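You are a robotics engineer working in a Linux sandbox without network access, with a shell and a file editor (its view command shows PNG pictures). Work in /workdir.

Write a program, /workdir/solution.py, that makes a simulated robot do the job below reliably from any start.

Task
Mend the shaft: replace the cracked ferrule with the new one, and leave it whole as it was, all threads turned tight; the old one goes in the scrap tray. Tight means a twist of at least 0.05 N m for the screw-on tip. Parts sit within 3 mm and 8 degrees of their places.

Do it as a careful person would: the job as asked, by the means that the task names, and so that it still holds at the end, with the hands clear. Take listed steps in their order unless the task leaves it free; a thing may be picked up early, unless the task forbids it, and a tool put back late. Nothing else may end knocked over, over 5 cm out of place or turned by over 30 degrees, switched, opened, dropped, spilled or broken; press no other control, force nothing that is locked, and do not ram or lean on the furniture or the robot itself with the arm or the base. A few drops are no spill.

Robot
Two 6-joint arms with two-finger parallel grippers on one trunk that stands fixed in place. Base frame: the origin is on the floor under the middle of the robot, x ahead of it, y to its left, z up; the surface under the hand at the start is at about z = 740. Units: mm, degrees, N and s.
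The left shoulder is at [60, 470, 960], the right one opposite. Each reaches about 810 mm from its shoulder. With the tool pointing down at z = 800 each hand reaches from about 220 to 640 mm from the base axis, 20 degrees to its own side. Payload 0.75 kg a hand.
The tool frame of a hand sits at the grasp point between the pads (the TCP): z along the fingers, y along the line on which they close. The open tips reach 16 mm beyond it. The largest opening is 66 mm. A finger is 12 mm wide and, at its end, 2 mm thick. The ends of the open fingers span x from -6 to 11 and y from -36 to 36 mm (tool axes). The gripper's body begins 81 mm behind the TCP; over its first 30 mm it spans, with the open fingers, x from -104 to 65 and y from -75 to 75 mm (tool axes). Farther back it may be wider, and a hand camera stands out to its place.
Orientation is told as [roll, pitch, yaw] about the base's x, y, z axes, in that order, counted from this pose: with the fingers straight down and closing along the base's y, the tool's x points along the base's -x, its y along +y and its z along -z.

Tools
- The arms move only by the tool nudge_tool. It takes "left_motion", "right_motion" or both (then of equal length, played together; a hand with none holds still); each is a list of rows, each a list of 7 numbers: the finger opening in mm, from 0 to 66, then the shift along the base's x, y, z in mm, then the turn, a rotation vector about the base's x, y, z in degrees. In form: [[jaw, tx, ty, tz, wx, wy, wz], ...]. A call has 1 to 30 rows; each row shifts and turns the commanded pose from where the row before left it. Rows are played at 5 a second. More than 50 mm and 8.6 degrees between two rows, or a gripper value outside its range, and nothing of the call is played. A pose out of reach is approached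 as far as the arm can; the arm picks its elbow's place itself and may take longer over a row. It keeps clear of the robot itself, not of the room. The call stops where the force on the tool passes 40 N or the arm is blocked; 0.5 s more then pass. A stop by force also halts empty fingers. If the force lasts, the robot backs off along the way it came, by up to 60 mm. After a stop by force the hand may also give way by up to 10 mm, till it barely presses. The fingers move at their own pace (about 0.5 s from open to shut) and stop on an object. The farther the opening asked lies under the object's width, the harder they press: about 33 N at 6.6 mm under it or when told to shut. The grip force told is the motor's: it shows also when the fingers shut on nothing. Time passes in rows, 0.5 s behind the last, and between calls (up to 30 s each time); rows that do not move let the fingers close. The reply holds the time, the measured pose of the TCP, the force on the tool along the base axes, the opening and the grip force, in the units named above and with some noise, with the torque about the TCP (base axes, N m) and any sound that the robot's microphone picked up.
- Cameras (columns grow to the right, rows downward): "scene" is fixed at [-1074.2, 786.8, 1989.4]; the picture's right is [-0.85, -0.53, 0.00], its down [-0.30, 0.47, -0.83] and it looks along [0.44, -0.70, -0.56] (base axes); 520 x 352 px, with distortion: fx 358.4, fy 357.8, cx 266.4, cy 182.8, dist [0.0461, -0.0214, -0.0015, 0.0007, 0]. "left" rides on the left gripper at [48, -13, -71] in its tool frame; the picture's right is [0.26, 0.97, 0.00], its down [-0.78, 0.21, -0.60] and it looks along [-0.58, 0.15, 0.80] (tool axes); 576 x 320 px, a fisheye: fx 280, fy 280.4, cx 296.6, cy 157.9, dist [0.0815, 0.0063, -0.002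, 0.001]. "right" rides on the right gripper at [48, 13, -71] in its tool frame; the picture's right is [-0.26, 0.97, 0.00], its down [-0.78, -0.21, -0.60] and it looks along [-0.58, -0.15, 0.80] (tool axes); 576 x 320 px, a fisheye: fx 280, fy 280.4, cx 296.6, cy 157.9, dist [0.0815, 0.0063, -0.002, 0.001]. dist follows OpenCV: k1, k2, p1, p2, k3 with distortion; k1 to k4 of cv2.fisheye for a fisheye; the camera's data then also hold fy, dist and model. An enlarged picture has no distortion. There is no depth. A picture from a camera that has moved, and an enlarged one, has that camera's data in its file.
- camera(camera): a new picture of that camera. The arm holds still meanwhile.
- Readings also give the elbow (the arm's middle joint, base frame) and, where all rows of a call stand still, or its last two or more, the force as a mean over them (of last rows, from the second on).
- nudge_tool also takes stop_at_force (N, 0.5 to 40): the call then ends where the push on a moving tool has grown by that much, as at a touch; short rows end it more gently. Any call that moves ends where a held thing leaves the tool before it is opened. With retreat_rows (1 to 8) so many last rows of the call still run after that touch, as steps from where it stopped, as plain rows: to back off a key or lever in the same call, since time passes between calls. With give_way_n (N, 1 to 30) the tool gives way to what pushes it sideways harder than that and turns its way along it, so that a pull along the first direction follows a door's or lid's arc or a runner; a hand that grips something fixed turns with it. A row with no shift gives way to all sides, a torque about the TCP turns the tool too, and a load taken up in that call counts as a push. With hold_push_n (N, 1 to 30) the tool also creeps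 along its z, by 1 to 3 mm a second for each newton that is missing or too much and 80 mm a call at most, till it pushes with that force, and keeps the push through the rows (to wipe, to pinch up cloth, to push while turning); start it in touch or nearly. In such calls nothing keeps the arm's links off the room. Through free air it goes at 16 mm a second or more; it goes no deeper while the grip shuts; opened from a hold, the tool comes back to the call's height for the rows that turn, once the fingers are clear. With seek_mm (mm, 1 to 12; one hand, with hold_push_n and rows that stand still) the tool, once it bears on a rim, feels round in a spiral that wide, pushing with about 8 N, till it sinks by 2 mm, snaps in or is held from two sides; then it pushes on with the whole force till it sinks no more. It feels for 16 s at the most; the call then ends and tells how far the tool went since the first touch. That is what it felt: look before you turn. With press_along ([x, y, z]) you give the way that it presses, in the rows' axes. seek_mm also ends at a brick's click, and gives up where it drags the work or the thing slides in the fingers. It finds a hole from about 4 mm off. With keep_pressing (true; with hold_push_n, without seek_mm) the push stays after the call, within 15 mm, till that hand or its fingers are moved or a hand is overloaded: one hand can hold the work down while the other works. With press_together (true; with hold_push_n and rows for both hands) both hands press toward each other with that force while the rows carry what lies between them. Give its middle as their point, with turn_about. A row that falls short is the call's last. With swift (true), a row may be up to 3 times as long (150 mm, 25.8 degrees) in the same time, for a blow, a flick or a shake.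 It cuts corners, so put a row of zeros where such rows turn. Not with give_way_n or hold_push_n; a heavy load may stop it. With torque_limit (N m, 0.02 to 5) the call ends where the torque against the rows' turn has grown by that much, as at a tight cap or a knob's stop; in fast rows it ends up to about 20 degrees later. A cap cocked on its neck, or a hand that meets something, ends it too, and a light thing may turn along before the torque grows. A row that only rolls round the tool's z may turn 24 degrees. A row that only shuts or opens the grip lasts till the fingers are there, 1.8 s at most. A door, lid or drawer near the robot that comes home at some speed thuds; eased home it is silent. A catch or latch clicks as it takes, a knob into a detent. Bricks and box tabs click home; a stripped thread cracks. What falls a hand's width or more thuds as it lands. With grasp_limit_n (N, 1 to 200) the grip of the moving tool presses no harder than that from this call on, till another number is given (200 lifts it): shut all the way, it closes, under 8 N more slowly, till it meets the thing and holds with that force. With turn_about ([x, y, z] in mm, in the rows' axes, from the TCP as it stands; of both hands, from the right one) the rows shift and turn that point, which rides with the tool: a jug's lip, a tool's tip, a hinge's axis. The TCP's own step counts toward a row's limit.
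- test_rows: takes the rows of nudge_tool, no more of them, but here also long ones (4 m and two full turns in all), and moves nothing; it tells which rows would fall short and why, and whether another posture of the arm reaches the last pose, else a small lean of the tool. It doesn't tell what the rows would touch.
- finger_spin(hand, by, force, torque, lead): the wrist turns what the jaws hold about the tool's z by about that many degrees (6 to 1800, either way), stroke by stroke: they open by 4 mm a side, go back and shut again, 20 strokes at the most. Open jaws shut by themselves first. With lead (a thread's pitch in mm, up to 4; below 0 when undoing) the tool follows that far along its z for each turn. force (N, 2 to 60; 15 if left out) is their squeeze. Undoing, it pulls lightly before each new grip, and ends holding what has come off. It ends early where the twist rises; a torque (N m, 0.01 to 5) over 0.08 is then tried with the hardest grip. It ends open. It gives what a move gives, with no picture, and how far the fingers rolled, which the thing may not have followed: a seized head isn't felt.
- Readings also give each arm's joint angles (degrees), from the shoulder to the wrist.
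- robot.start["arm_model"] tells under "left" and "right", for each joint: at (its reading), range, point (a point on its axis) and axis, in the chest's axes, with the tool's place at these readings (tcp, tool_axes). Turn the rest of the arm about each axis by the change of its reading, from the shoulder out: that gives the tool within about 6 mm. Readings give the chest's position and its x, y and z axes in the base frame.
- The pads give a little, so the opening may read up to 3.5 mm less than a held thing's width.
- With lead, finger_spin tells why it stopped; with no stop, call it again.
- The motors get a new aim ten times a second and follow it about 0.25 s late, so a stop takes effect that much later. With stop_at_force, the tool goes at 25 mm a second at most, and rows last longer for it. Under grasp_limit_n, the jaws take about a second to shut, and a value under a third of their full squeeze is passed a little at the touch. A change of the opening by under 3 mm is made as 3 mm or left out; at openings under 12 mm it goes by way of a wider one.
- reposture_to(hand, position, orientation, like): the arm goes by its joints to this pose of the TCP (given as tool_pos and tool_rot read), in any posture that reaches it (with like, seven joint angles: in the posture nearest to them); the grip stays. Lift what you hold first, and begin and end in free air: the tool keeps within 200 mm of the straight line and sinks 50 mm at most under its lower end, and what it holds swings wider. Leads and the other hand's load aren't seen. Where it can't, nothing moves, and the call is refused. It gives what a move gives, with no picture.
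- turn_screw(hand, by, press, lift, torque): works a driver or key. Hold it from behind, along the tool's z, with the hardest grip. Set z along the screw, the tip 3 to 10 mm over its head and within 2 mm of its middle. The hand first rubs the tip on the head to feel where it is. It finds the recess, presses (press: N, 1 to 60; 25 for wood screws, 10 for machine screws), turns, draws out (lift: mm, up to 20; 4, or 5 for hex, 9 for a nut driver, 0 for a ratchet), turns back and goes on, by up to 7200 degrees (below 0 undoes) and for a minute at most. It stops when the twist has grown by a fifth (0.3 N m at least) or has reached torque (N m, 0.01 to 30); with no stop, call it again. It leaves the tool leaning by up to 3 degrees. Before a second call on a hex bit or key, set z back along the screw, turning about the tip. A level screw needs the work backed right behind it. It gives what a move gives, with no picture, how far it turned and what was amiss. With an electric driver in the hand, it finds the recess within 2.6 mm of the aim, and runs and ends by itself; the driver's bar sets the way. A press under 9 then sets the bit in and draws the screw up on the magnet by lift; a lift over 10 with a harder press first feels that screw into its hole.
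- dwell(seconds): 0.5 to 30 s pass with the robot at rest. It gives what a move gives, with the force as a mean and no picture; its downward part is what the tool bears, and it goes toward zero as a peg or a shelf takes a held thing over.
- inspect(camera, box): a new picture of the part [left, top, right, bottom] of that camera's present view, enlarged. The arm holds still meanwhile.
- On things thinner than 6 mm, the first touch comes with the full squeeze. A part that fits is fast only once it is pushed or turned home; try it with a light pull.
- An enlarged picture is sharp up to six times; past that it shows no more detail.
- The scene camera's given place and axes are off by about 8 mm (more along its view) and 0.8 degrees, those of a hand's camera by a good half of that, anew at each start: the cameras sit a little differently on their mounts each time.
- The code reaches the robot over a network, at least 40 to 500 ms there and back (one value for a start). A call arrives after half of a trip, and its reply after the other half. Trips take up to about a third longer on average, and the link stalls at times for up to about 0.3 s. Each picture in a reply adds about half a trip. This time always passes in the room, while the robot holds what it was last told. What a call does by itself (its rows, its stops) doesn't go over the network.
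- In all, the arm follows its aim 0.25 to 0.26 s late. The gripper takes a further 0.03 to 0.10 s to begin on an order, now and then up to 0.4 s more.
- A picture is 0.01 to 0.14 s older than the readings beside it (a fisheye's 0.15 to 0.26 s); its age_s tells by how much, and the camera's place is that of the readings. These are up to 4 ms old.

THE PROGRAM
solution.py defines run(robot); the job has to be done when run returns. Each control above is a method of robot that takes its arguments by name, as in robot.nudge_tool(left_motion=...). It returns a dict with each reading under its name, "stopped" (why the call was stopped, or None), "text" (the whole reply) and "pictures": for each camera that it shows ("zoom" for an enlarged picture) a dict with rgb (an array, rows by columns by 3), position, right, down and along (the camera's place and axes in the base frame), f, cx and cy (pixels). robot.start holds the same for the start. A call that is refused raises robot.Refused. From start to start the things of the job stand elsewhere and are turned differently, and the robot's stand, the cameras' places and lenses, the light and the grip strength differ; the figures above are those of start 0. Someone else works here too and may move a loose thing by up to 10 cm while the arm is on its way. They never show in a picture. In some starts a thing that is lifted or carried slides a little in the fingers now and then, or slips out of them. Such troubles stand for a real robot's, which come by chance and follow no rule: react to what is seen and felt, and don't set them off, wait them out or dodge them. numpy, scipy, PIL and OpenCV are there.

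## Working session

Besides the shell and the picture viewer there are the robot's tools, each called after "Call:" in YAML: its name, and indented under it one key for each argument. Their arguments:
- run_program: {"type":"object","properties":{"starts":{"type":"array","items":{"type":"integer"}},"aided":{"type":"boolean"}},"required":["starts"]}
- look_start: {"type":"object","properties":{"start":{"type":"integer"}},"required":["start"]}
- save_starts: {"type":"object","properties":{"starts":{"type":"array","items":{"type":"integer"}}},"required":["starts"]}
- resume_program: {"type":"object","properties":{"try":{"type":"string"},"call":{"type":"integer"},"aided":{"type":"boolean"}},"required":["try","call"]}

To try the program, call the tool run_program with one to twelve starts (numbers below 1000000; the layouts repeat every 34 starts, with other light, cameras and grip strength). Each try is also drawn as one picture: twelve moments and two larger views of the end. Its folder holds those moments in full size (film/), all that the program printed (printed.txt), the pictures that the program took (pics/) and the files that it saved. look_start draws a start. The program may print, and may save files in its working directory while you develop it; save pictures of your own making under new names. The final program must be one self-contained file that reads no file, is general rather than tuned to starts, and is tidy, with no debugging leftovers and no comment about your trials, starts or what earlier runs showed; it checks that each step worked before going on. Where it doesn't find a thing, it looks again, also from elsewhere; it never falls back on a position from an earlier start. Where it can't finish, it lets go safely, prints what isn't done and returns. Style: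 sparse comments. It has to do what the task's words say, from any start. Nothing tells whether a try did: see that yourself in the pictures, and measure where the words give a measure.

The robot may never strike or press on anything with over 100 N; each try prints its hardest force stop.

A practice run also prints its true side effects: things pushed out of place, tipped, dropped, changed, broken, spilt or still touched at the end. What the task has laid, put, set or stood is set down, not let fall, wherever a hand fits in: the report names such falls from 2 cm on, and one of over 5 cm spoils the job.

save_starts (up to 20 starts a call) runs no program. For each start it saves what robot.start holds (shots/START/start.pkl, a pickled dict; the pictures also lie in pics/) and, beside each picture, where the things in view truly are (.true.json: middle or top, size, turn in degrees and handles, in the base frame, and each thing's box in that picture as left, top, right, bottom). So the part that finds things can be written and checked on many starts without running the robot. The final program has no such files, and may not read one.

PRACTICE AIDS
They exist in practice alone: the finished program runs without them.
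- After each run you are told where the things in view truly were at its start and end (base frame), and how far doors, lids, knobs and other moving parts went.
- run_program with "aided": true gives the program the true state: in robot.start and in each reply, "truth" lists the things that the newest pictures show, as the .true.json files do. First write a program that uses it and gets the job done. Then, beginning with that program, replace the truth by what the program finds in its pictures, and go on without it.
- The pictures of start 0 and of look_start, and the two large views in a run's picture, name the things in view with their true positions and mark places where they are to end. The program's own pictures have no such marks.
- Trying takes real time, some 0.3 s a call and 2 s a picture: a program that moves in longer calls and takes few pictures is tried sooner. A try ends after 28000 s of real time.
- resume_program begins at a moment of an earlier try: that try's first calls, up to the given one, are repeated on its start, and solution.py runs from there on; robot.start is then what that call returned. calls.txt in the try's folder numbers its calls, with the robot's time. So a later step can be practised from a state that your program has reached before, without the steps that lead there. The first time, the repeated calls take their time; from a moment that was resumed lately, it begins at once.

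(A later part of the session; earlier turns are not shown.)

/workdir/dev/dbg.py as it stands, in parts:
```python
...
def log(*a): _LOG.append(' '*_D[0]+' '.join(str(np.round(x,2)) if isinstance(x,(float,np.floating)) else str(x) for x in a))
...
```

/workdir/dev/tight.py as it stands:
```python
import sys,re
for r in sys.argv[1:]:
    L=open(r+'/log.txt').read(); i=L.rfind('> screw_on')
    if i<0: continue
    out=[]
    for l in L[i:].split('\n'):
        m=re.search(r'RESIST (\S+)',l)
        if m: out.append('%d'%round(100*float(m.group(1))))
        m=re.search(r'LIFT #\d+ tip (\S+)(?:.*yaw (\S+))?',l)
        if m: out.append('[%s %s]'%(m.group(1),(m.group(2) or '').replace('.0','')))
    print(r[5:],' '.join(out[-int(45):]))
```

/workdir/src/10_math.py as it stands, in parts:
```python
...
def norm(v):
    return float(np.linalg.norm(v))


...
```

Call:
run_program:
  starts: [11,2,1,3,4,5,9,10,12,13]
  aided: true

```text
start 11: the program ran to its end; ended at 872 s after 555 calls; force stops 0; side effects: none; picture: runs/030_start11/film.png
truly, at the start (base frame, mm): new ferrule middle [397.0, 203.0, 746.0], turned 90.0 degrees; brass collar middle [378.0, -45.0, 844.0], turned -90.0 degrees; screw-on tip middle [378.0, -45.0, 854.0], turned -90.0 degrees; cracked ferrule middle [378.0, -45.0, 830.0], turned -90.0 degrees; scrap top [362.0, -182.0, 744.0], turned 112.0 degrees; scrap tray middle [362.0, -182.0, 752.0], turned 112.0 degrees; tip parts board middle [376.0, 113.0, 747.0], turned -90.0 degrees; green tip tin middle [338.0, 350.0, 749.0], turned -90.0 degrees; ferrule leaflet middle [629.0, -39.0, 873.0], turned -88.0 degrees
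truly, at the end (base frame, mm): new ferrule middle [378.0, -45.0, 830.0], turned 56.0 degrees; brass collar middle [378.0, -45.0, 844.0], turned -91.0 degrees; screw-on tip middle [378.0, -45.0, 854.0], turned 139.0 degrees; cracked ferrule middle [363.0, -182.0, 754.0], turned -120.0 degrees; scrap top [362.0, -182.0, 744.0], turned 112.0 degrees; green tip tin middle [338.0, 350.0, 749.0], turned -90.0 degrees; scrap tray middle [362.0, -182.0, 752.0], turned 112.0 degrees; card box right lid wing middle [525.0, 462.0, 741.0], turned to 0.0 degrees (shut 90.0, open 0.0); card box left side middle [352.0, 668.0, 741.0], turned to 0.0 degrees (shut 90.0, open 0.0); card box lid middle [523.0, 560.0, 741.0], turned to -0.0 degrees (shut 90.0, open 0.0)
truly, parts that move: card box right side turns from 90 (shut) to 0 (open) degrees: 0 at the start, 0 to 0 on the way, 0 at the end; card box right front ear turns from 90 (shut) to 0 (open) degrees: -0 at the start, -0 to -0 on the way, -0 at the end; card box right back ear turns from 90 (shut) to 0 (open) degrees: 0 at the start, 0 to 0 on the way, 0 at the end; card box front wall turns from 90 (shut) to 0 (open) degrees: -0 at the start, -0 to -0 on the way, -0 at the end; card box wall top turns from 90 (shut) to 0 (open) degrees: -0 at the start, -0 to -0 on the way, -0 at the end; card box inner wall turns from 90 (shut) to 0 (open) degrees: 0 at the start, 0 to 0 on the way, 0 at the end; card box back wall turns from 90 (shut) to 0 (open) degrees: -0 at the start, -0 to -0 on the way, -0 at the end; card box right lid wing turns from 90 (shut) to 0 (open) degrees: 0 at the start, 0 to 0 on the way, 0 at the end
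The shaft is mended and the cracked ferrule is in the scrap tray.
calls 555 sim 871.9 cpu 41

start 2: the program ran to its end; ended at 698 s after 435 calls; force stops 0; side effects: none; picture: runs/030_start2/film.png
truly, at the start (base frame, mm): new ferrule middle [455.0, 48.0, 750.0], turned -82.0 degrees; brass collar middle [378.0, -45.0, 844.0], turned -90.0 degrees; screw-on tip middle [378.0, -45.0, 854.0], turned -90.0 degrees; cracked ferrule middle [378.0, -45.0, 830.0], turned -90.0 degrees; scrap top [328.0, -203.0, 744.0], turned -116.0 degrees; tip parts board middle [261.0, 88.0, 747.0], turned -73.0 degrees; scrap tray middle [328.0, -203.0, 752.0], turned -116.0 degrees; green tip tin middle [338.0, 350.0, 749.0], turned -90.0 degrees; ferrule leaflet middle [610.0, -53.0, 873.0], turned -83.0 degrees; card box right side middle [351.0, 452.0, 741.0], turned to 0.0 degrees (shut 90.0, open 0.0); card box right front ear middle [261.0, 452.0, 741.0], turned to -0.0 degrees (shut 90.0, open 0.0); card box right back ear middle [439.0, 452.0, 741.0], turned to 0.0 degrees (shut 90.0, open 0.0)
truly, at the end (base frame, mm): new ferrule middle [378.0, -45.0, 830.0], turned -111.0 degrees; brass collar middle [378.0, -45.0, 844.0], turned 162.0 degrees; screw-on tip middle [378.0, -45.0, 854.0], turned 127.0 degrees; cracked ferrule middle [330.0, -208.0, 754.0], turned 15.0 degrees; scrap top [328.0, -203.0, 744.0], turned -116.0 degrees; card box right front ear middle [261.0, 452.0, 741.0], turned to -0.0 degrees (shut 90.0, open 0.0); green tip tin middle [338.0, 350.0, 749.0], turned -90.0 degrees; card box right side middle [351.0, 452.0, 741.0], turned to 0.0 degrees (shut 90.0, open 0.0); card box front wall middle [263.0,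 560.0, 741.0], turned to -0.0 degrees (shut 90.0, open 0.0); card box wall top middle [238.0, 560.0, 741.0], turned to -0.0 degrees (shut 90.0, open 0.0); card box inner wall middle [214.0, 560.0, 741.0], turned to 0.0 degrees (shut 90.0, open 0.0); card box middle [352.0, 560.0, 741.0], turned -90.0 degrees; card box right back ear middle [439.0, 452.0, 741.0], turned to 0.0 degrees (shut 90.0, open 0.0); scrap tray middle [328.0, -203.0, 752.0], turned -116.0 degrees; card box back wall middle [440.0, 560.0, 741.0], turned to -0.0 degrees (shut 90.0, open 0.0); card box left front ear middle [261.0, 668.0, 741.0], turned to -0.0 degrees (shut 90.0, open 0.0)
truly, parts that move: card box right side turns from 90 (shut) to 0 (open) degrees: 0 at the start, 0 to 0 on the way, 0 at the end; card box right front ear turns from 90 (shut) to 0 (open) degrees: -0 at the start, -0 to -0 on the way, -0 at the end; card box right back ear turns from 90 (shut) to 0 (open) degrees: 0 at the start, 0 to 0 on the way, 0 at the end; card box front wall turns from 90 (shut) to 0 (open) degrees: -0 at the start, -0 to -0 on the way, -0 at the end; card box wall top turns from 90 (shut) to 0 (open) degrees: -0 at the start, -0 to -0 on the way, -0 at the end; card box inner wall turns from 90 (shut) to 0 (open) degrees: 0 at the start, 0 to 0 on the way, 0 at the end; card box back wall turns from 90 (shut) to 0 (open) degrees: -0 at the start, -0 to -0 on the way, -0 at the end; card box left front ear turns from 90 (shut) to 0 (open) degrees: -0 at the start, -0 to -0 on the way, -0 at the end
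#232 trouble: the collar is no longer where it was
The shaft is mended and the cracked ferrule is in the scrap tray.
calls 435 sim 697.8 cpu 25

start 1: the program ran to its end; ended at 791 s after 461 calls; force stops 0; side effects: none; picture: runs/030_start1/film.png
truly, at the start (base frame, mm): new ferrule middle [336.0, 122.0, 759.0], turned -77.0 degrees; screw-on tip middle [428.0, 55.0, 854.0], turned -90.0 degrees; cracked ferrule middle [428.0, 55.0, 830.0], turned -90.0 degrees; scrap top [412.0, -65.0, 744.0], turned 5.0 degrees; scrap tray middle [412.0, -65.0, 752.0], turned 5.0 degrees; tip parts board middle [316.0, 186.0, 747.0], turned -64.0 degrees
truly, at the end (base frame, mm): new ferrule middle [428.0, 54.0, 830.0], turned -140.0 degrees; brass collar middle [428.0, 54.0, 844.0], turned 8.0 degrees; screw-on tip middle [428.0, 55.0, 854.0], turned 114.0 degrees; cracked ferrule middle [415.0, -71.0, 754.0], turned -110.0 degrees; scrap top [412.0, -65.0, 744.0], turned 5.0 degrees; green tip tin middle [388.0, 450.0, 749.0], turned -90.0 degrees; card box right front ear middle [311.0, 552.0, 741.0], turned to -0.0 degrees (shut 90.0, open 0.0); card box right side middle [402.0, 552.0, 741.0], turned to 0.0 degrees (shut 90.0, open 0.0); card box right back ear middle [489.0, 552.0, 741.0], turned to 0.0 degrees (shut 90.0, open 0.0); tip parts board middle [316.0, 186.0, 747.0], turned -64.0 degrees; card box middle [402.0, 660.0, 741.0], turned -90.0 degrees; card box back wall middle [490.0, 660.0, 741.0], turned to -0.0 degrees (shut 90.0, open 0.0); card box right lid wing middle [575.0, 562.0, 741.0], turned to 0.0 degrees (shut 90.0, open 0.0)
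truly, parts that move: card box right front ear turns from 90 (shut) to 0 (open) degrees: -0 at the start, -0 to -0 on the way, -0 at the end; card box right side turns from 90 (shut) to 0 (open) degrees: 0 at the start, 0 to 0 on the way, 0 at the end; card box right back ear turns from 90 (shut) to 0 (open) degrees: 0 at the start, 0 to 0 on the way, 0 at the end; card box right lid wing turns from 90 (shut) to 0 (open) degrees: 0 at the start, 0 to 0 on the way, 0 at the end; card box inner wall turns from 90 (shut) to 0 (open) degrees: 0 at the start, 0 to 0 on the way, 0 at the end; card box wall top turns from 90 (shut) to 0 (open) degrees: -0 at the start, -0 to -0 on the way, -0 at the end; card box front wall turns from 90 (shut) to 0 (open) degrees: -0 at the start, -0 to -0 on the way, -0 at the end; card box back wall turns from 90 (shut) to 0 (open) degrees: -0 at the start, -0 to -0 on the way, -0 at the end
#229 trouble: the collar is no longer where it was
The shaft is mended and the cracked ferrule is in the scrap tray.
calls 461 sim 791.0 cpu 26

start 3: the program ran to its end; ended at 1101 s after 598 calls; force stops 0; side effects: none; picture: runs/030_start3/film.png
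truly, at the start (base frame, mm): new ferrule middle [479.0, 174.0, 759.0], turned 56.0 degrees; brass collar middle [428.0, 5.0, 844.0], turned -90.0 degrees; screw-on tip middle [428.0, 5.0, 854.0], turned -90.0 degrees; cracked ferrule middle [428.0, 5.0, 830.0], turned -90.0 degrees; scrap top [342.0, -86.0, 744.0], turned -87.0 degrees; scrap tray middle [342.0, -86.0, 752.0], turned -87.0 degrees; tip parts board middle [497.0, 112.0, 747.0], turned -128.0 degrees; green tip tin middle [388.0, 400.0, 749.0], turned -90.0 degrees; ferrule leaflet middle [727.0, -15.0, 873.0], turned -85.0 degrees
truly, at the end (base frame, mm): new ferrule middle [428.0, 5.0, 830.0], turned 40.0 degrees; brass collar middle [428.0, 4.0, 844.0], turned -94.0 degrees; screw-on tip middle [428.0, 5.0, 854.0], turned 14.0 degrees; cracked ferrule middle [345.0, -92.0, 754.0], turned -135.0 degrees; scrap top [342.0, -86.0, 744.0], turned -87.0 degrees; green tip tin middle [388.0, 400.0, 749.0], turned -90.0 degrees; card box right front ear middle [311.0, 502.0, 741.0], turned to -0.0 degrees (shut 90.0, open 0.0); card box right side middle [402.0, 502.0, 741.0], turned to 0.0 degrees (shut 90.0, open 0.0); card box wall top middle [288.0, 610.0, 741.0], turned to -0.0 degrees (shut 90.0, open 0.0); card box front wall middle [313.0, 610.0, 741.0], turned to -0.0 degrees (shut 90.0, open 0.0); card box inner wall middle [264.0, 610.0, 741.0], turned to 0.0 degrees (shut 90.0, open 0.0); card box right back ear middle [489.0, 502.0, 741.0], turned to 0.0 degrees (shut 90.0, open 0.0); card box middle [402.0, 610.0, 741.0], turned -90.0 degrees; card box back wall middle [490.0, 610.0, 741.0], turned to -0.0 degrees (shut 90.0, open 0.0); card box right lid wing middle [575.0, 512.0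, 741.0], turned to 0.0 degrees (shut 90.0, open 0.0); card box left side middle [402.0, 718.0, 741.0], turned to 0.0 degrees (shut 90.0, open 0.0)
truly, parts that move: card box right front ear turns from 90 (shut) to 0 (open) degrees: -0 at the start, -0 to -0 on the way, -0 at the end; card box right side turns from 90 (shut) to 0 (open) degrees: 0 at the start, 0 to 0 on the way, 0 at the end; card box right back ear turns from 90 (shut) to 0 (open) degrees: 0 at the start, 0 to 0 on the way, 0 at the end; card box right lid wing turns from 90 (shut) to 0 (open) degrees: 0 at the start, 0 to 0 on the way, 0 at the end; card box back wall turns from 90 (shut) to 0 (open) degrees: -0 at the start, -0 to -0 on the way, -0 at the end; card box lid turns from 90 (shut) to 0 (open) degrees: -0 at the start, -0 to -0 on the way, -0 at the end; card box wall top turns from 90 (shut) to 0 (open) degrees: -0 at the start, -0 to -0 on the way, -0 at the end; card box front wall turns from 90 (shut) to 0 (open) degrees: -0 at the start, -0 to -0 on the way, -0 at the end
The shaft is mended and the cracked ferrule is in the scrap tray.
calls 598 sim 1100.8 cpu 25

start 4: the program ran to its end; ended at 738 s after 408 calls; force stops 0; side effects: none; picture: runs/030_start4/film.png
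truly, at the start (base frame, mm): new ferrule middle [297.0, 28.0, 750.0], turned 16.0 degrees; brass collar middle [378.0, 5.0, 844.0], turned -90.0 degrees; screw-on tip middle [378.0, 5.0, 854.0], turned -90.0 degrees; cracked ferrule middle [378.0, 5.0, 830.0], turned -90.0 degrees; scrap top [345.0, -117.0, 744.0], turned -84.0 degrees; tip parts board middle [306.0, 140.0, 747.0], turned -77.0 degrees; scrap tray middle [345.0, -117.0, 752.0], turned -84.0 degrees; ferrule leaflet middle [587.0, 81.0, 873.0], turned -77.0 degrees; green tip tin middle [338.0, 400.0, 749.0], turned -90.0 degrees
truly, at the end (base frame, mm): new ferrule middle [378.0, 5.0, 830.0], turned 15.0 degrees; brass collar middle [378.0, 4.0, 844.0], turned -81.0 degrees; screw-on tip middle [378.0, 5.0, 854.0], turned 83.0 degrees; cracked ferrule middle [347.0, -121.0, 754.0], turned -108.0 degrees; scrap top [345.0, -117.0, 744.0], turned -84.0 degrees; green tip tin middle [338.0, 400.0, 749.0], turned -90.0 degrees; card box right side middle [352.0, 502.0, 741.0], turned to 0.0 degrees (shut 90.0, open 0.0); card box right front ear middle [261.0, 502.0, 741.0], turned to -0.0 degrees (shut 90.0, open 0.0); card box right back ear middle [439.0, 502.0, 741.0], turned to 0.0 degrees (shut 90.0, open 0.0); card box middle [352.0, 610.0, 741.0], turned -90.0 degrees; card box front wall middle [263.0, 610.0, 741.0], turned to -0.0 degrees (shut 90.0, open 0.0); card box wall top middle [238.0, 610.0, 741.0], turned to -0.0 degrees (shut 90.0, open 0.0); card box inner wall middle [214.0, 610.0, 741.0], turned to 0.0 degrees (shut 90.0, open 0.0); card box back wall middle [440.0, 610.0, 741.0], turned to -0.0 degrees (shut 90.0, open 0.0); card box right lid wing middle [525.0,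 512.0, 741.0], turned to 0.0 degrees (shut 90.0, open 0.0); card box lid middle [523.0, 610.0, 741.0], turned to -0.0 degrees (shut 90.0, open 0.0)
truly, parts that move: card box right side turns from 90 (shut) to 0 (open) degrees: 0 at the start, 0 to 0 on the way, 0 at the end; card box right front ear turns from 90 (shut) to 0 (open) degrees: -0 at the start, -0 to -0 on the way, -0 at the end; card box right back ear turns from 90 (shut) to 0 (open) degrees: 0 at the start, 0 to 0 on the way, 0 at the end; card box right lid wing turns from 90 (shut) to 0 (open) degrees: 0 at the start, 0 to 0 on the way, 0 at the end; card box front wall turns from 90 (shut) to 0 (open) degrees: -0 at the start, -0 to -0 on the way, -0 at the end; card box wall top turns from 90 (shut) to 0 (open) degrees: -0 at the start, -0 to -0 on the way, -0 at the end; card box inner wall turns from 90 (shut) to 0 (open) degrees: 0 at the start, 0 to 0 on the way, 0 at the end; card box back wall turns from 90 (shut) to 0 (open) degrees: -0 at the start, -0 to -0 on the way, -0 at the end
The shaft is mended and the cracked ferrule is in the scrap tray.
calls 408 sim 737.6 cpu 20

start 5: the program ran to its end; ended at 719 s after 415 calls; force stops 0; side effects: none; picture: runs/030_start5/film.png
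truly, at the start (base frame, mm): new ferrule middle [367.0, 18.0, 750.0], turned 20.0 degrees; brass collar middle [428.0, 55.0, 844.0], turned -90.0 degrees; screw-on tip middle [428.0, 55.0, 854.0], turned -90.0 degrees; cracked ferrule middle [428.0, 55.0, 830.0], turned -90.0 degrees; scrap top [322.0, -84.0, 744.0], turned -64.0 degrees; scrap tray middle [322.0, -84.0, 752.0], turned -64.0 degrees; tip parts board middle [303.0, 197.0, 747.0], turned -104.0 degrees; ferrule leaflet middle [673.0, 125.0, 873.0], turned -74.0 degrees; green tip tin middle [388.0, 450.0, 749.0], turned -90.0 degrees
truly, at the end (base frame, mm): new ferrule middle [428.0, 55.0, 830.0], turned 4.0 degrees; brass collar middle [428.0, 55.0, 844.0], turned -93.0 degrees; screw-on tip middle [428.0, 55.0, 854.0], turned 111.0 degrees; cracked ferrule middle [325.0, -88.0, 754.0], turned -120.0 degrees; scrap top [323.0, -84.0, 744.0], turned -64.0 degrees; green tip tin middle [388.0, 450.0, 749.0], turned -90.0 degrees; card box right front ear middle [311.0, 552.0, 741.0], turned to -0.0 degrees (shut 90.0, open 0.0); tip parts board middle [303.0, 197.0, 747.0], turned -104.0 degrees; card box right side middle [401.0, 552.0, 741.0], turned to 0.0 degrees (shut 90.0, open 0.0); card box inner wall middle [264.0, 660.0, 741.0], turned to 0.0 degrees (shut 90.0, open 0.0); card box wall top middle [288.0, 660.0, 741.0], turned to -0.0 degrees (shut 90.0, open 0.0); card box front wall middle [313.0, 660.0, 741.0], turned to -0.0 degrees (shut 90.0, open 0.0); card box right back ear middle [489.0, 552.0, 741.0], turned to 0.0 degrees (shut 90.0, open 0.0); card box middle [401.0, 660.0, 741.0], turned -90.0 degrees
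truly, parts that move: card box right side turns from 90 (shut) to 0 (open) degrees: 0 at the start, 0 to 0 on the way, 0 at the end; card box right back ear turns from 90 (shut) to 0 (open) degrees: 0 at the start, 0 to 0 on the way, 0 at the end; card box right front ear turns from 90 (shut) to 0 (open) degrees: -0 at the start, -0 to -0 on the way, -0 at the end; card box right lid wing turns from 90 (shut) to 0 (open) degrees: 0 at the start, 0 to 0 on the way, 0 at the end; card box inner wall turns from 90 (shut) to 0 (open) degrees: 0 at the start, 0 to 0 on the way, 0 at the end; card box wall top turns from 90 (shut) to 0 (open) degrees: -0 at the start, -0 to -0 on the way, -0 at the end; card box front wall turns from 90 (shut) to 0 (open) degrees: -0 at the start, -0 to -0 on the way, -0 at the end
The shaft is mended and the cracked ferrule is in the scrap tray.
calls 415 sim 718.4 cpu 21

start 9: the program ran to its end; ended at 654 s after 435 calls; force stops 0; side effects: none; picture: runs/030_start9/film.png
truly, at the start (base frame, mm): new ferrule middle [441.0, -89.0, 750.0], turned 10.0 degrees; brass collar middle [378.0, -95.0, 844.0], turned -90.0 degrees; screw-on tip middle [378.0, -95.0, 854.0], turned -90.0 degrees; cracked ferrule middle [378.0, -95.0, 830.0], turned -90.0 degrees; scrap top [391.0, -253.0, 744.0], turned -105.0 degrees; tip parts board middle [270.0, -24.0, 747.0], turned -119.0 degrees; scrap tray middle [391.0, -253.0, 752.0], turned -105.0 degrees; ferrule leaflet middle [595.0, -114.0, 873.0], turned -96.0 degrees; green tip tin middle [338.0, 300.0, 749.0], turned -90.0 degrees; card box right side middle [351.0, 402.0, 741.0], turned to 0.0 degrees (shut 90.0, open 0.0); card box right front ear middle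 [261.0, 402.0, 741.0], turned to -0.0 degrees (shut 90.0, open 0.0); card box right back ear middle [439.0, 402.0, 741.0], turned to 0.0 degrees (shut 90.0, open 0.0)
truly, at the end (base frame, mm): new ferrule middle [378.0, -95.0, 830.0], turned 51.0 degrees; brass collar middle [378.0, -95.0, 844.0], turned -92.0 degrees; screw-on tip middle [378.0, -95.0, 854.0], turned 121.0 degrees; cracked ferrule middle [393.0, -259.0, 754.0], turned -147.0 degrees; scrap top [391.0, -253.0, 744.0], turned -105.0 degrees; card box right front ear middle [261.0, 402.0, 741.0], turned to -0.0 degrees (shut 90.0, open 0.0); card box right side middle [351.0, 402.0, 741.0], turned to 0.0 degrees (shut 90.0, open 0.0); card box front wall middle [263.0, 510.0, 741.0], turned to -0.0 degrees (shut 90.0, open 0.0); card box wall top middle [238.0, 510.0, 741.0], turned to -0.0 degrees (shut 90.0, open 0.0); card box inner wall middle [214.0, 510.0, 741.0], turned to 0.0 degrees (shut 90.0, open 0.0); green tip tin middle [338.0, 300.0, 749.0], turned -90.0 degrees; card box middle [352.0, 510.0, 741.0], turned -90.0 degrees; card box right back ear middle [439.0, 402.0, 741.0], turned to 0.0 degrees (shut 90.0, open 0.0); scrap tray middle [391.0, -253.0, 752.0], turned -105.0 degrees; card box back wall middle [440.0, 510.0, 741.0], turned to -0.0 degrees (shut 90.0, open 0.0); card box left front ear middle [261.0, 618.0, 741.0], turned to -0.0 degrees (shut 90.0, open 0.0)
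truly, parts that move: card box right side turns from 90 (shut) to 0 (open) degrees: 0 at the start, 0 to 0 on the way, 0 at the end; card box right front ear turns from 90 (shut) to 0 (open) degrees: -0 at the start, -0 to -0 on the way, -0 at the end; card box right back ear turns from 90 (shut) to 0 (open) degrees: 0 at the start, 0 to 0 on the way, 0 at the end; card box right lid wing turns from 90 (shut) to 0 (open) degrees: 0 at the start, 0 to 0 on the way, 0 at the end; card box front wall turns from 90 (shut) to 0 (open) degrees: -0 at the start, -0 to -0 on the way, -0 at the end; card box wall top turns from 90 (shut) to 0 (open) degrees: -0 at the start, -0 to -0 on the way, -0 at the end; card box inner wall turns from 90 (shut) to 0 (open) degrees: 0 at the start, 0 to 0 on the way, 0 at the end; card box back wall turns from 90 (shut) to 0 (open) degrees: -0 at the start, -0 to -0 on the way, -0 at the end
#190 trouble: the new ferrule is no longer where it was
The shaft is mended and the cracked ferrule is in the scrap tray.
calls 435 sim 654.0 cpu 25

start 10: the program ran to its end; ended at 831 s after 418 calls; force stops 0; side effects: none; picture: runs/030_start10/film.png
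truly, at the start (base frame, mm): brass collar middle [428.0, 55.0, 844.0], turned -90.0 degrees; screw-on tip middle [428.0, 55.0, 854.0], turned -90.0 degrees; cracked ferrule middle [428.0, 55.0, 830.0], turned -90.0 degrees; scrap top [314.0, -74.0, 744.0], turned -66.0 degrees; tip parts board middle [328.0, 223.0, 747.0], turned -69.0 degrees; scrap tray middle [314.0, -74.0, 752.0], turned -66.0 degrees; green tip tin middle [388.0, 450.0, 749.0], turned -90.0 degrees
truly, at the end (base frame, mm): new ferrule middle [428.0, 55.0, 830.0], turned 89.0 degrees; brass collar middle [428.0, 54.0, 844.0], turned 163.0 degrees; screw-on tip middle [428.0, 55.0, 854.0], turned 112.0 degrees; cracked ferrule middle [319.0, -78.0, 754.0], turned -104.0 degrees; scrap top [314.0, -74.0, 744.0], turned -66.0 degrees; green tip tin middle [388.0, 450.0, 749.0], turned -90.0 degrees; card box right front ear middle [311.0, 552.0, 741.0], turned to -0.0 degrees (shut 90.0, open 0.0); card box right side middle [402.0, 552.0, 741.0], turned to 0.0 degrees (shut 90.0, open 0.0); tip parts board middle [328.0, 223.0, 747.0], turned -69.0 degrees; card box wall top middle [288.0, 660.0, 741.0], turned to -0.0 degrees (shut 90.0, open 0.0); card box inner wall middle [264.0, 660.0, 741.0], turned to 0.0 degrees (shut 90.0, open 0.0); card box front wall middle [313.0, 660.0, 741.0], turned to -0.0 degrees (shut 90.0, open 0.0); card box right back ear middle [489.0, 552.0, 741.0], turned to 0.0 degrees (shut 90.0, open 0.0); card box middle [402.0, 660.0, 741.0], turned -90.0 degrees
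truly, parts that move: card box right back ear turns from 90 (shut) to 0 (open) degrees: 0 at the start, 0 to 0 on the way, 0 at the end; card box right lid wing turns from 90 (shut) to 0 (open) degrees: 0 at the start, 0 to 0 on the way, 0 at the end; card box right side turns from 90 (shut) to 0 (open) degrees: 0 at the start, 0 to 0 on the way, 0 at the end; card box right front ear turns from 90 (shut) to 0 (open) degrees: -0 at the start, -0 to -0 on the way, -0 at the end; card box wall top turns from 90 (shut) to 0 (open) degrees: -0 at the start, -0 to -0 on the way, -0 at the end; card box inner wall turns from 90 (shut) to 0 (open) degrees: 0 at the start, 0 to 0 on the way, 0 at the end; card box front wall turns from 90 (shut) to 0 (open) degrees: -0 at the start, -0 to -0 on the way, -0 at the end
The shaft is mended and the cracked ferrule is in the scrap tray.
calls 418 sim 830.9 cpu 21

start 12: the program ran to its end; ended at 652 s after 409 calls; force stops 0; side effects: none; picture: runs/030_start12/film.png
truly, at the start (base frame, mm): new ferrule middle [451.0, 127.0, 750.0], turned -81.0 degrees; brass collar middle [378.0, 55.0, 844.0], turned -90.0 degrees; screw-on tip middle [378.0, 55.0, 854.0], turned -90.0 degrees; cracked ferrule middle [378.0, 55.0, 830.0], turned -90.0 degrees; scrap top [366.0, -100.0, 744.0], turned -70.0 degrees; scrap tray middle [366.0, -100.0, 752.0], turned -70.0 degrees; tip parts board middle [335.0, 190.0, 747.0], turned -64.0 degrees; ferrule leaflet middle [651.0, 35.0, 873.0], turned -86.0 degrees; green tip tin middle [338.0, 450.0, 749.0], turned -90.0 degrees
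truly, at the end (base frame, mm): new ferrule middle [378.0, 55.0, 830.0], turned -61.0 degrees; brass collar middle [378.0, 55.0, 844.0], turned -91.0 degrees; screw-on tip middle [378.0, 55.0, 854.0], turned -162.0 degrees; cracked ferrule middle [371.0, -104.0, 754.0], turned -89.0 degrees; scrap top [366.0, -100.0, 744.0], turned -70.0 degrees; green tip tin middle [338.0, 450.0, 749.0], turned -90.0 degrees; card box right front ear middle [261.0, 552.0, 741.0], turned to -0.0 degrees (shut 90.0, open 0.0); card box right side middle [351.0, 552.0, 741.0], turned to 0.0 degrees (shut 90.0, open 0.0); card box right back ear middle [439.0, 552.0, 741.0], turned to 0.0 degrees (shut 90.0, open 0.0); tip parts board middle [335.0, 190.0, 747.0], turned -64.0 degrees; card box front wall middle [263.0, 660.0, 741.0], turned to -0.0 degrees (shut 90.0, open 0.0); card box wall top middle [238.0, 660.0, 741.0], turned to -0.0 degrees (shut 90.0, open 0.0); card box inner wall middle [214.0, 660.0, 741.0], turned to 0.0 degrees (shut 90.0, open 0.0); card box middle [351.0, 660.0, 741.0], turned -90.0 degrees; tip press leaflet middle [698.0, -453.0, 1253.0], turned -90.0 degrees; card box right lid wing middle [525.0, 562.0, 741.0], turned to 0.0 degrees (shut 90.0, open 0.0)
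truly, parts that move: card box right back ear turns from 90 (shut) to 0 (open) degrees: 0 at the start, 0 to 0 on the way, 0 at the end; card box right side turns from 90 (shut) to 0 (open) degrees: 0 at the start, 0 to 0 on the way, 0 at the end; card box right front ear turns from 90 (shut) to 0 (open) degrees: -0 at the start, -0 to -0 on the way, -0 at the end; card box right lid wing turns from 90 (shut) to 0 (open) degrees: 0 at the start, 0 to 0 on the way, 0 at the end; card box front wall turns from 90 (shut) to 0 (open) degrees: -0 at the start, -0 to -0 on the way, -0 at the end; card box wall top turns from 90 (shut) to 0 (open) degrees: -0 at the start, -0 to -0 on the way, -0 at the end; card box inner wall turns from 90 (shut) to 0 (open) degrees: 0 at the start, 0 to 0 on the way, 0 at the end
The shaft is mended and the cracked ferrule is in the scrap tray.
calls 409 sim 651.4 cpu 21

start 13: the program ran to its end; ended at 834 s after 502 calls; force stops 0; side effects: none; picture: runs/030_start13/film.png
truly, at the start (base frame, mm): screw-on tip middle [428.0, 55.0, 854.0], turned -90.0 degrees; cracked ferrule middle [428.0, 55.0, 830.0], turned -90.0 degrees; scrap top [332.0, -86.0, 744.0], turned -62.0 degrees; scrap tray middle [332.0, -86.0, 752.0], turned -62.0 degrees; tip parts board middle [412.0, 233.0, 747.0], turned -121.0 degrees
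truly, at the end (base frame, mm): new ferrule middle [428.0, 55.0, 830.0], turned -48.0 degrees; brass collar middle [428.0, 54.0, 844.0], turned -91.0 degrees; screw-on tip middle [428.0, 55.0, 854.0], turned 116.0 degrees; cracked ferrule middle [332.0, -91.0, 754.0], turned -105.0 degrees; scrap top [332.0, -86.0, 744.0], turned -62.0 degrees; green tip tin middle [388.0, 450.0, 749.0], turned -90.0 degrees; card box right front ear middle [311.0, 552.0, 741.0], turned to -0.0 degrees (shut 90.0, open 0.0); card box right side middle [402.0, 552.0, 741.0], turned to 0.0 degrees (shut 90.0, open 0.0); tip parts board middle [412.0, 233.0, 747.0], turned -121.0 degrees; card box right back ear middle [489.0, 552.0, 741.0], turned to 0.0 degrees (shut 90.0, open 0.0); card box wall top middle [288.0, 660.0, 741.0], turned to -0.0 degrees (shut 90.0, open 0.0); card box front wall middle [313.0, 660.0, 741.0], turned to -0.0 degrees (shut 90.0, open 0.0); card box inner wall middle [264.0, 660.0, 741.0], turned to 0.0 degrees (shut 90.0, open 0.0); card box middle [402.0, 660.0, 741.0], turned -90.0 degrees; card box back wall middle [490.0, 660.0, 741.0], turned to -0.0 degrees (shut 90.0, open 0.0); card box right lid wing middle [575.0, 562.0, 741.0], turned to 0.0 degrees (shut 90.0, open 0.0)
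truly, parts that move: card box right front ear turns from 90 (shut) to 0 (open) degrees: -0 at the start, -0 to -0 on the way, -0 at the end; card box right side turns from 90 (shut) to 0 (open) degrees: 0 at the start, 0 to 0 on the way, 0 at the end; card box right back ear turns from 90 (shut) to 0 (open) degrees: 0 at the start, 0 to 0 on the way, 0 at the end; card box wall top turns from 90 (shut) to 0 (open) degrees: -0 at the start, -0 to -0 on the way, -0 at the end; card box front wall turns from 90 (shut) to 0 (open) degrees: -0 at the start, -0 to -0 on the way, -0 at the end; card box inner wall turns from 90 (shut) to 0 (open) degrees: 0 at the start, 0 to 0 on the way, 0 at the end; card box back wall turns from 90 (shut) to 0 (open) degrees: -0 at the start, -0 to -0 on the way, -0 at the end; card box right lid wing turns from 90 (shut) to 0 (open) degrees: 0 at the start, 0 to 0 on the way, 0 at the end
#234 trouble: the new ferrule is no longer where it was
The shaft is mended and the cracked ferrule is in the scrap tray.
calls 502 sim 834.3 cpu 28
```

```bash
cd /workdir; mkdir -p keep; cat src/*.py > keep/v030.py; cat > dev/stats.py <<'E'
import sys,re,numpy as np
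for r in sys.argv[1:]:
    T=open(r+'/log.txt').read(); L=T.split('\n')
    F=[(np.linalg.norm(np.array(m.group(2).split(),float)),int(m.group(1))) for m in re.finditer(r'#(\d+) \d+s .*? F \[(.*?)\]',T)]
    blk=[float(x) for x in re.findall(r'BLOCK #\d+ (?:wide)? ([\d.]+)',T)]
    held=[float(x) for x in re.findall(r'HELD #\d+ ([\d.]+)',T)]
    lift=[float(x) for x in re.findall(r'LIFT #\d+ [a-z ]+ [-\d.]+ sup ([\d.]+)',T)]
    loose=[float(x) for x in re.findall(r'see_loose.*\n *FIND #\d+ [a-z ]+ ([\d.]+)',T)]
    exa=[float(x) for x in re.findall(r'FIND #\d+ [a-z ]+ ([\d.]+).*\n *< examine True',T)]
    run=best=0
    for l in L:
        run=run+1 if re.match(r' *#\d',l) else 0; best=max(best,run)
    print(r[9:],'F%.0f@%d'%max(F),'blk',min(blk),'held',min(held,default=0),'lift',min(lift,default=0),'loose',sorted(loose)[:2],'exam',min(exa,default=0),'miss',T.count('examine False'),'bare',T.count('is_bare False'),'run',best,'low',re.findall(r'< lower (-?\d+\.\d)',T),'chk',re.findall(r'< check_shaft (-?\d+\.\d)',T))
E
python3 dev/stats.py runs/030_* | tr -d "',"; python3 dev/tight.py runs/030_* | sed -E 's/^([^ ]+) .*(\[[^]]*\][^[]*\[[^]]*\])$/\1 \2/'; grep -h TRIM runs/030_*/log.txt | sed 's/array//g; s/  */ /g' | head -4
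```

```text
start1 F10@216 blk 0.72 held 0.67 lift 0.77 loose [0.13 0.67] exam 0.75 miss 9 bare 0 run 10 low [-0.1 -0.1 -0.1 6.4 -0.1 -1.2] chk [0.0 0.0 -0.1]
start10 F10@94 blk 0.8 held 0.7 lift 0.76 loose [0.61 0.68] exam 0.77 miss 0 bare 0 run 9 low [0.8 -0.4 -0.7 3.4 0.1 -1.0] chk [0.1 0.0 -0.1]
start11 F10@353 blk 0.79 held 0.67 lift 0.64 loose [0.67 0.68] exam 0.8 miss 19 bare 0 run 15 low [-0.8 0.2 0.5 0.5 5.4 -0.3 -1.1] chk [0.0 -0.0 0.1]
start12 F11@220 blk 0.68 held 0.71 lift 0.59 loose [0.53 0.62] exam 0.8 miss 0 bare 0 run 8 low [0.3 0.4 -0.4 5.2 -1.0 0.1 -0.4] chk [0.0 -0.2 -0.1]
start13 F11@94 blk 0.71 held 0.61 lift 0.6 loose [0.0 0.63] exam 0.77 miss 1 bare 0 run 9 low [-0.3 0.1 1.0 0.2 5.7 0.0 -1.7] chk [0.0 -0.0 -0.1]
start2 F11@109 blk 0.75 held 0.7 lift 0.67 loose [0.0 0.62] exam 0.72 miss 1 bare 0 run 12 low [-0.0 -1.1 -1.6 0.6 0.9 -1.3] chk [0.1 -0.3 -0.3]
start3 F10@473 blk 0.74 held 0.63 lift 0.72 loose [0.6 0.64] exam 0.75 miss 2 bare 0 run 12 low [0.9 -0.2 0.5 0.8 -0.7] chk [0.1 -0.2 0.5]
start4 F10@88 blk 0.74 held 0.67 lift 0.61 loose [0.62 0.77] exam 0.78 miss 0 bare 0 run 9 low [-0.4 0.1 -0.5 7.7 -0.1 -1.1] chk [0.0 -0.0 -0.1]
start5 F9@226 blk 0.79 held 0.65 lift 0.72 loose [0.67 0.68] exam 0.79 miss 0 bare 0 run 9 low [-0.1 0.0 -0.5 -0.1 -0.9] chk [0.0 -0.3 -0.1]
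start9 F13@245 blk 0.77 held 0.69 lift 0.69 loose [0.09 0.61] exam 0.67 miss 1 bare 0 run 8 low [-0.2 -0.5 -0.5 6.1 0.0 -0.8] chk [0.0 -0.2 0.3]
030_start1 [0.03 152] 7 5 9 9 11 14 15 [-0.16 114]
030_start10 [0.21 138] 3 11 13 11 11 [-0.12 112]
030_start11 [-0.14 -180] 5 14 12 14 9 [0.12 139]
030_start12 [0.37 -127] 6 6 9 9 4 13 10 8 8 [-0.17 -162]
030_start13 [0.06 154] 6 5 8 11 15 14 [-0.17 116]
030_start2 [0.44 164] 5 13 14 14 13 [-0.37 127]
030_start3 [-0.15 15] 10 12 [0.53 14]
030_start4 [0.12 126] 3 15 12 13 15 [-0.18 83]
030_start5 [0.16 146] 7 6 6 10 8 9 10 10 [-0.16 111]
030_start9 [-0.17 160] 4 13 9 9 14 [0.33 121]
TRIM [([ 0.1 , 0.03, -0.09, 0.05, -0.03, -0.03]), ([-0.05, 0.08, -0.17, 0.02, 0.09, -0.08])]
TRIM [([-0.09, 0.13, -0.26, 0.01, 0.19, -0.08]), ([ 0.15, 0.09, -0.21, -0.03, 0.01, 0.06])]
TRIM [([ 0.07, 0.01, 0.04, -0.03, -0.15, -0.05]), ([ 0.14, 0.09, 0.02, -0.13, -0.19, 0.14])]
TRIM [([ 0.04, 0.02, -0.13, 0.05, 0.06, -0.07]), ([ 0.09, 0.12, -0.21, 0.03, -0.05, 0.02])]
```

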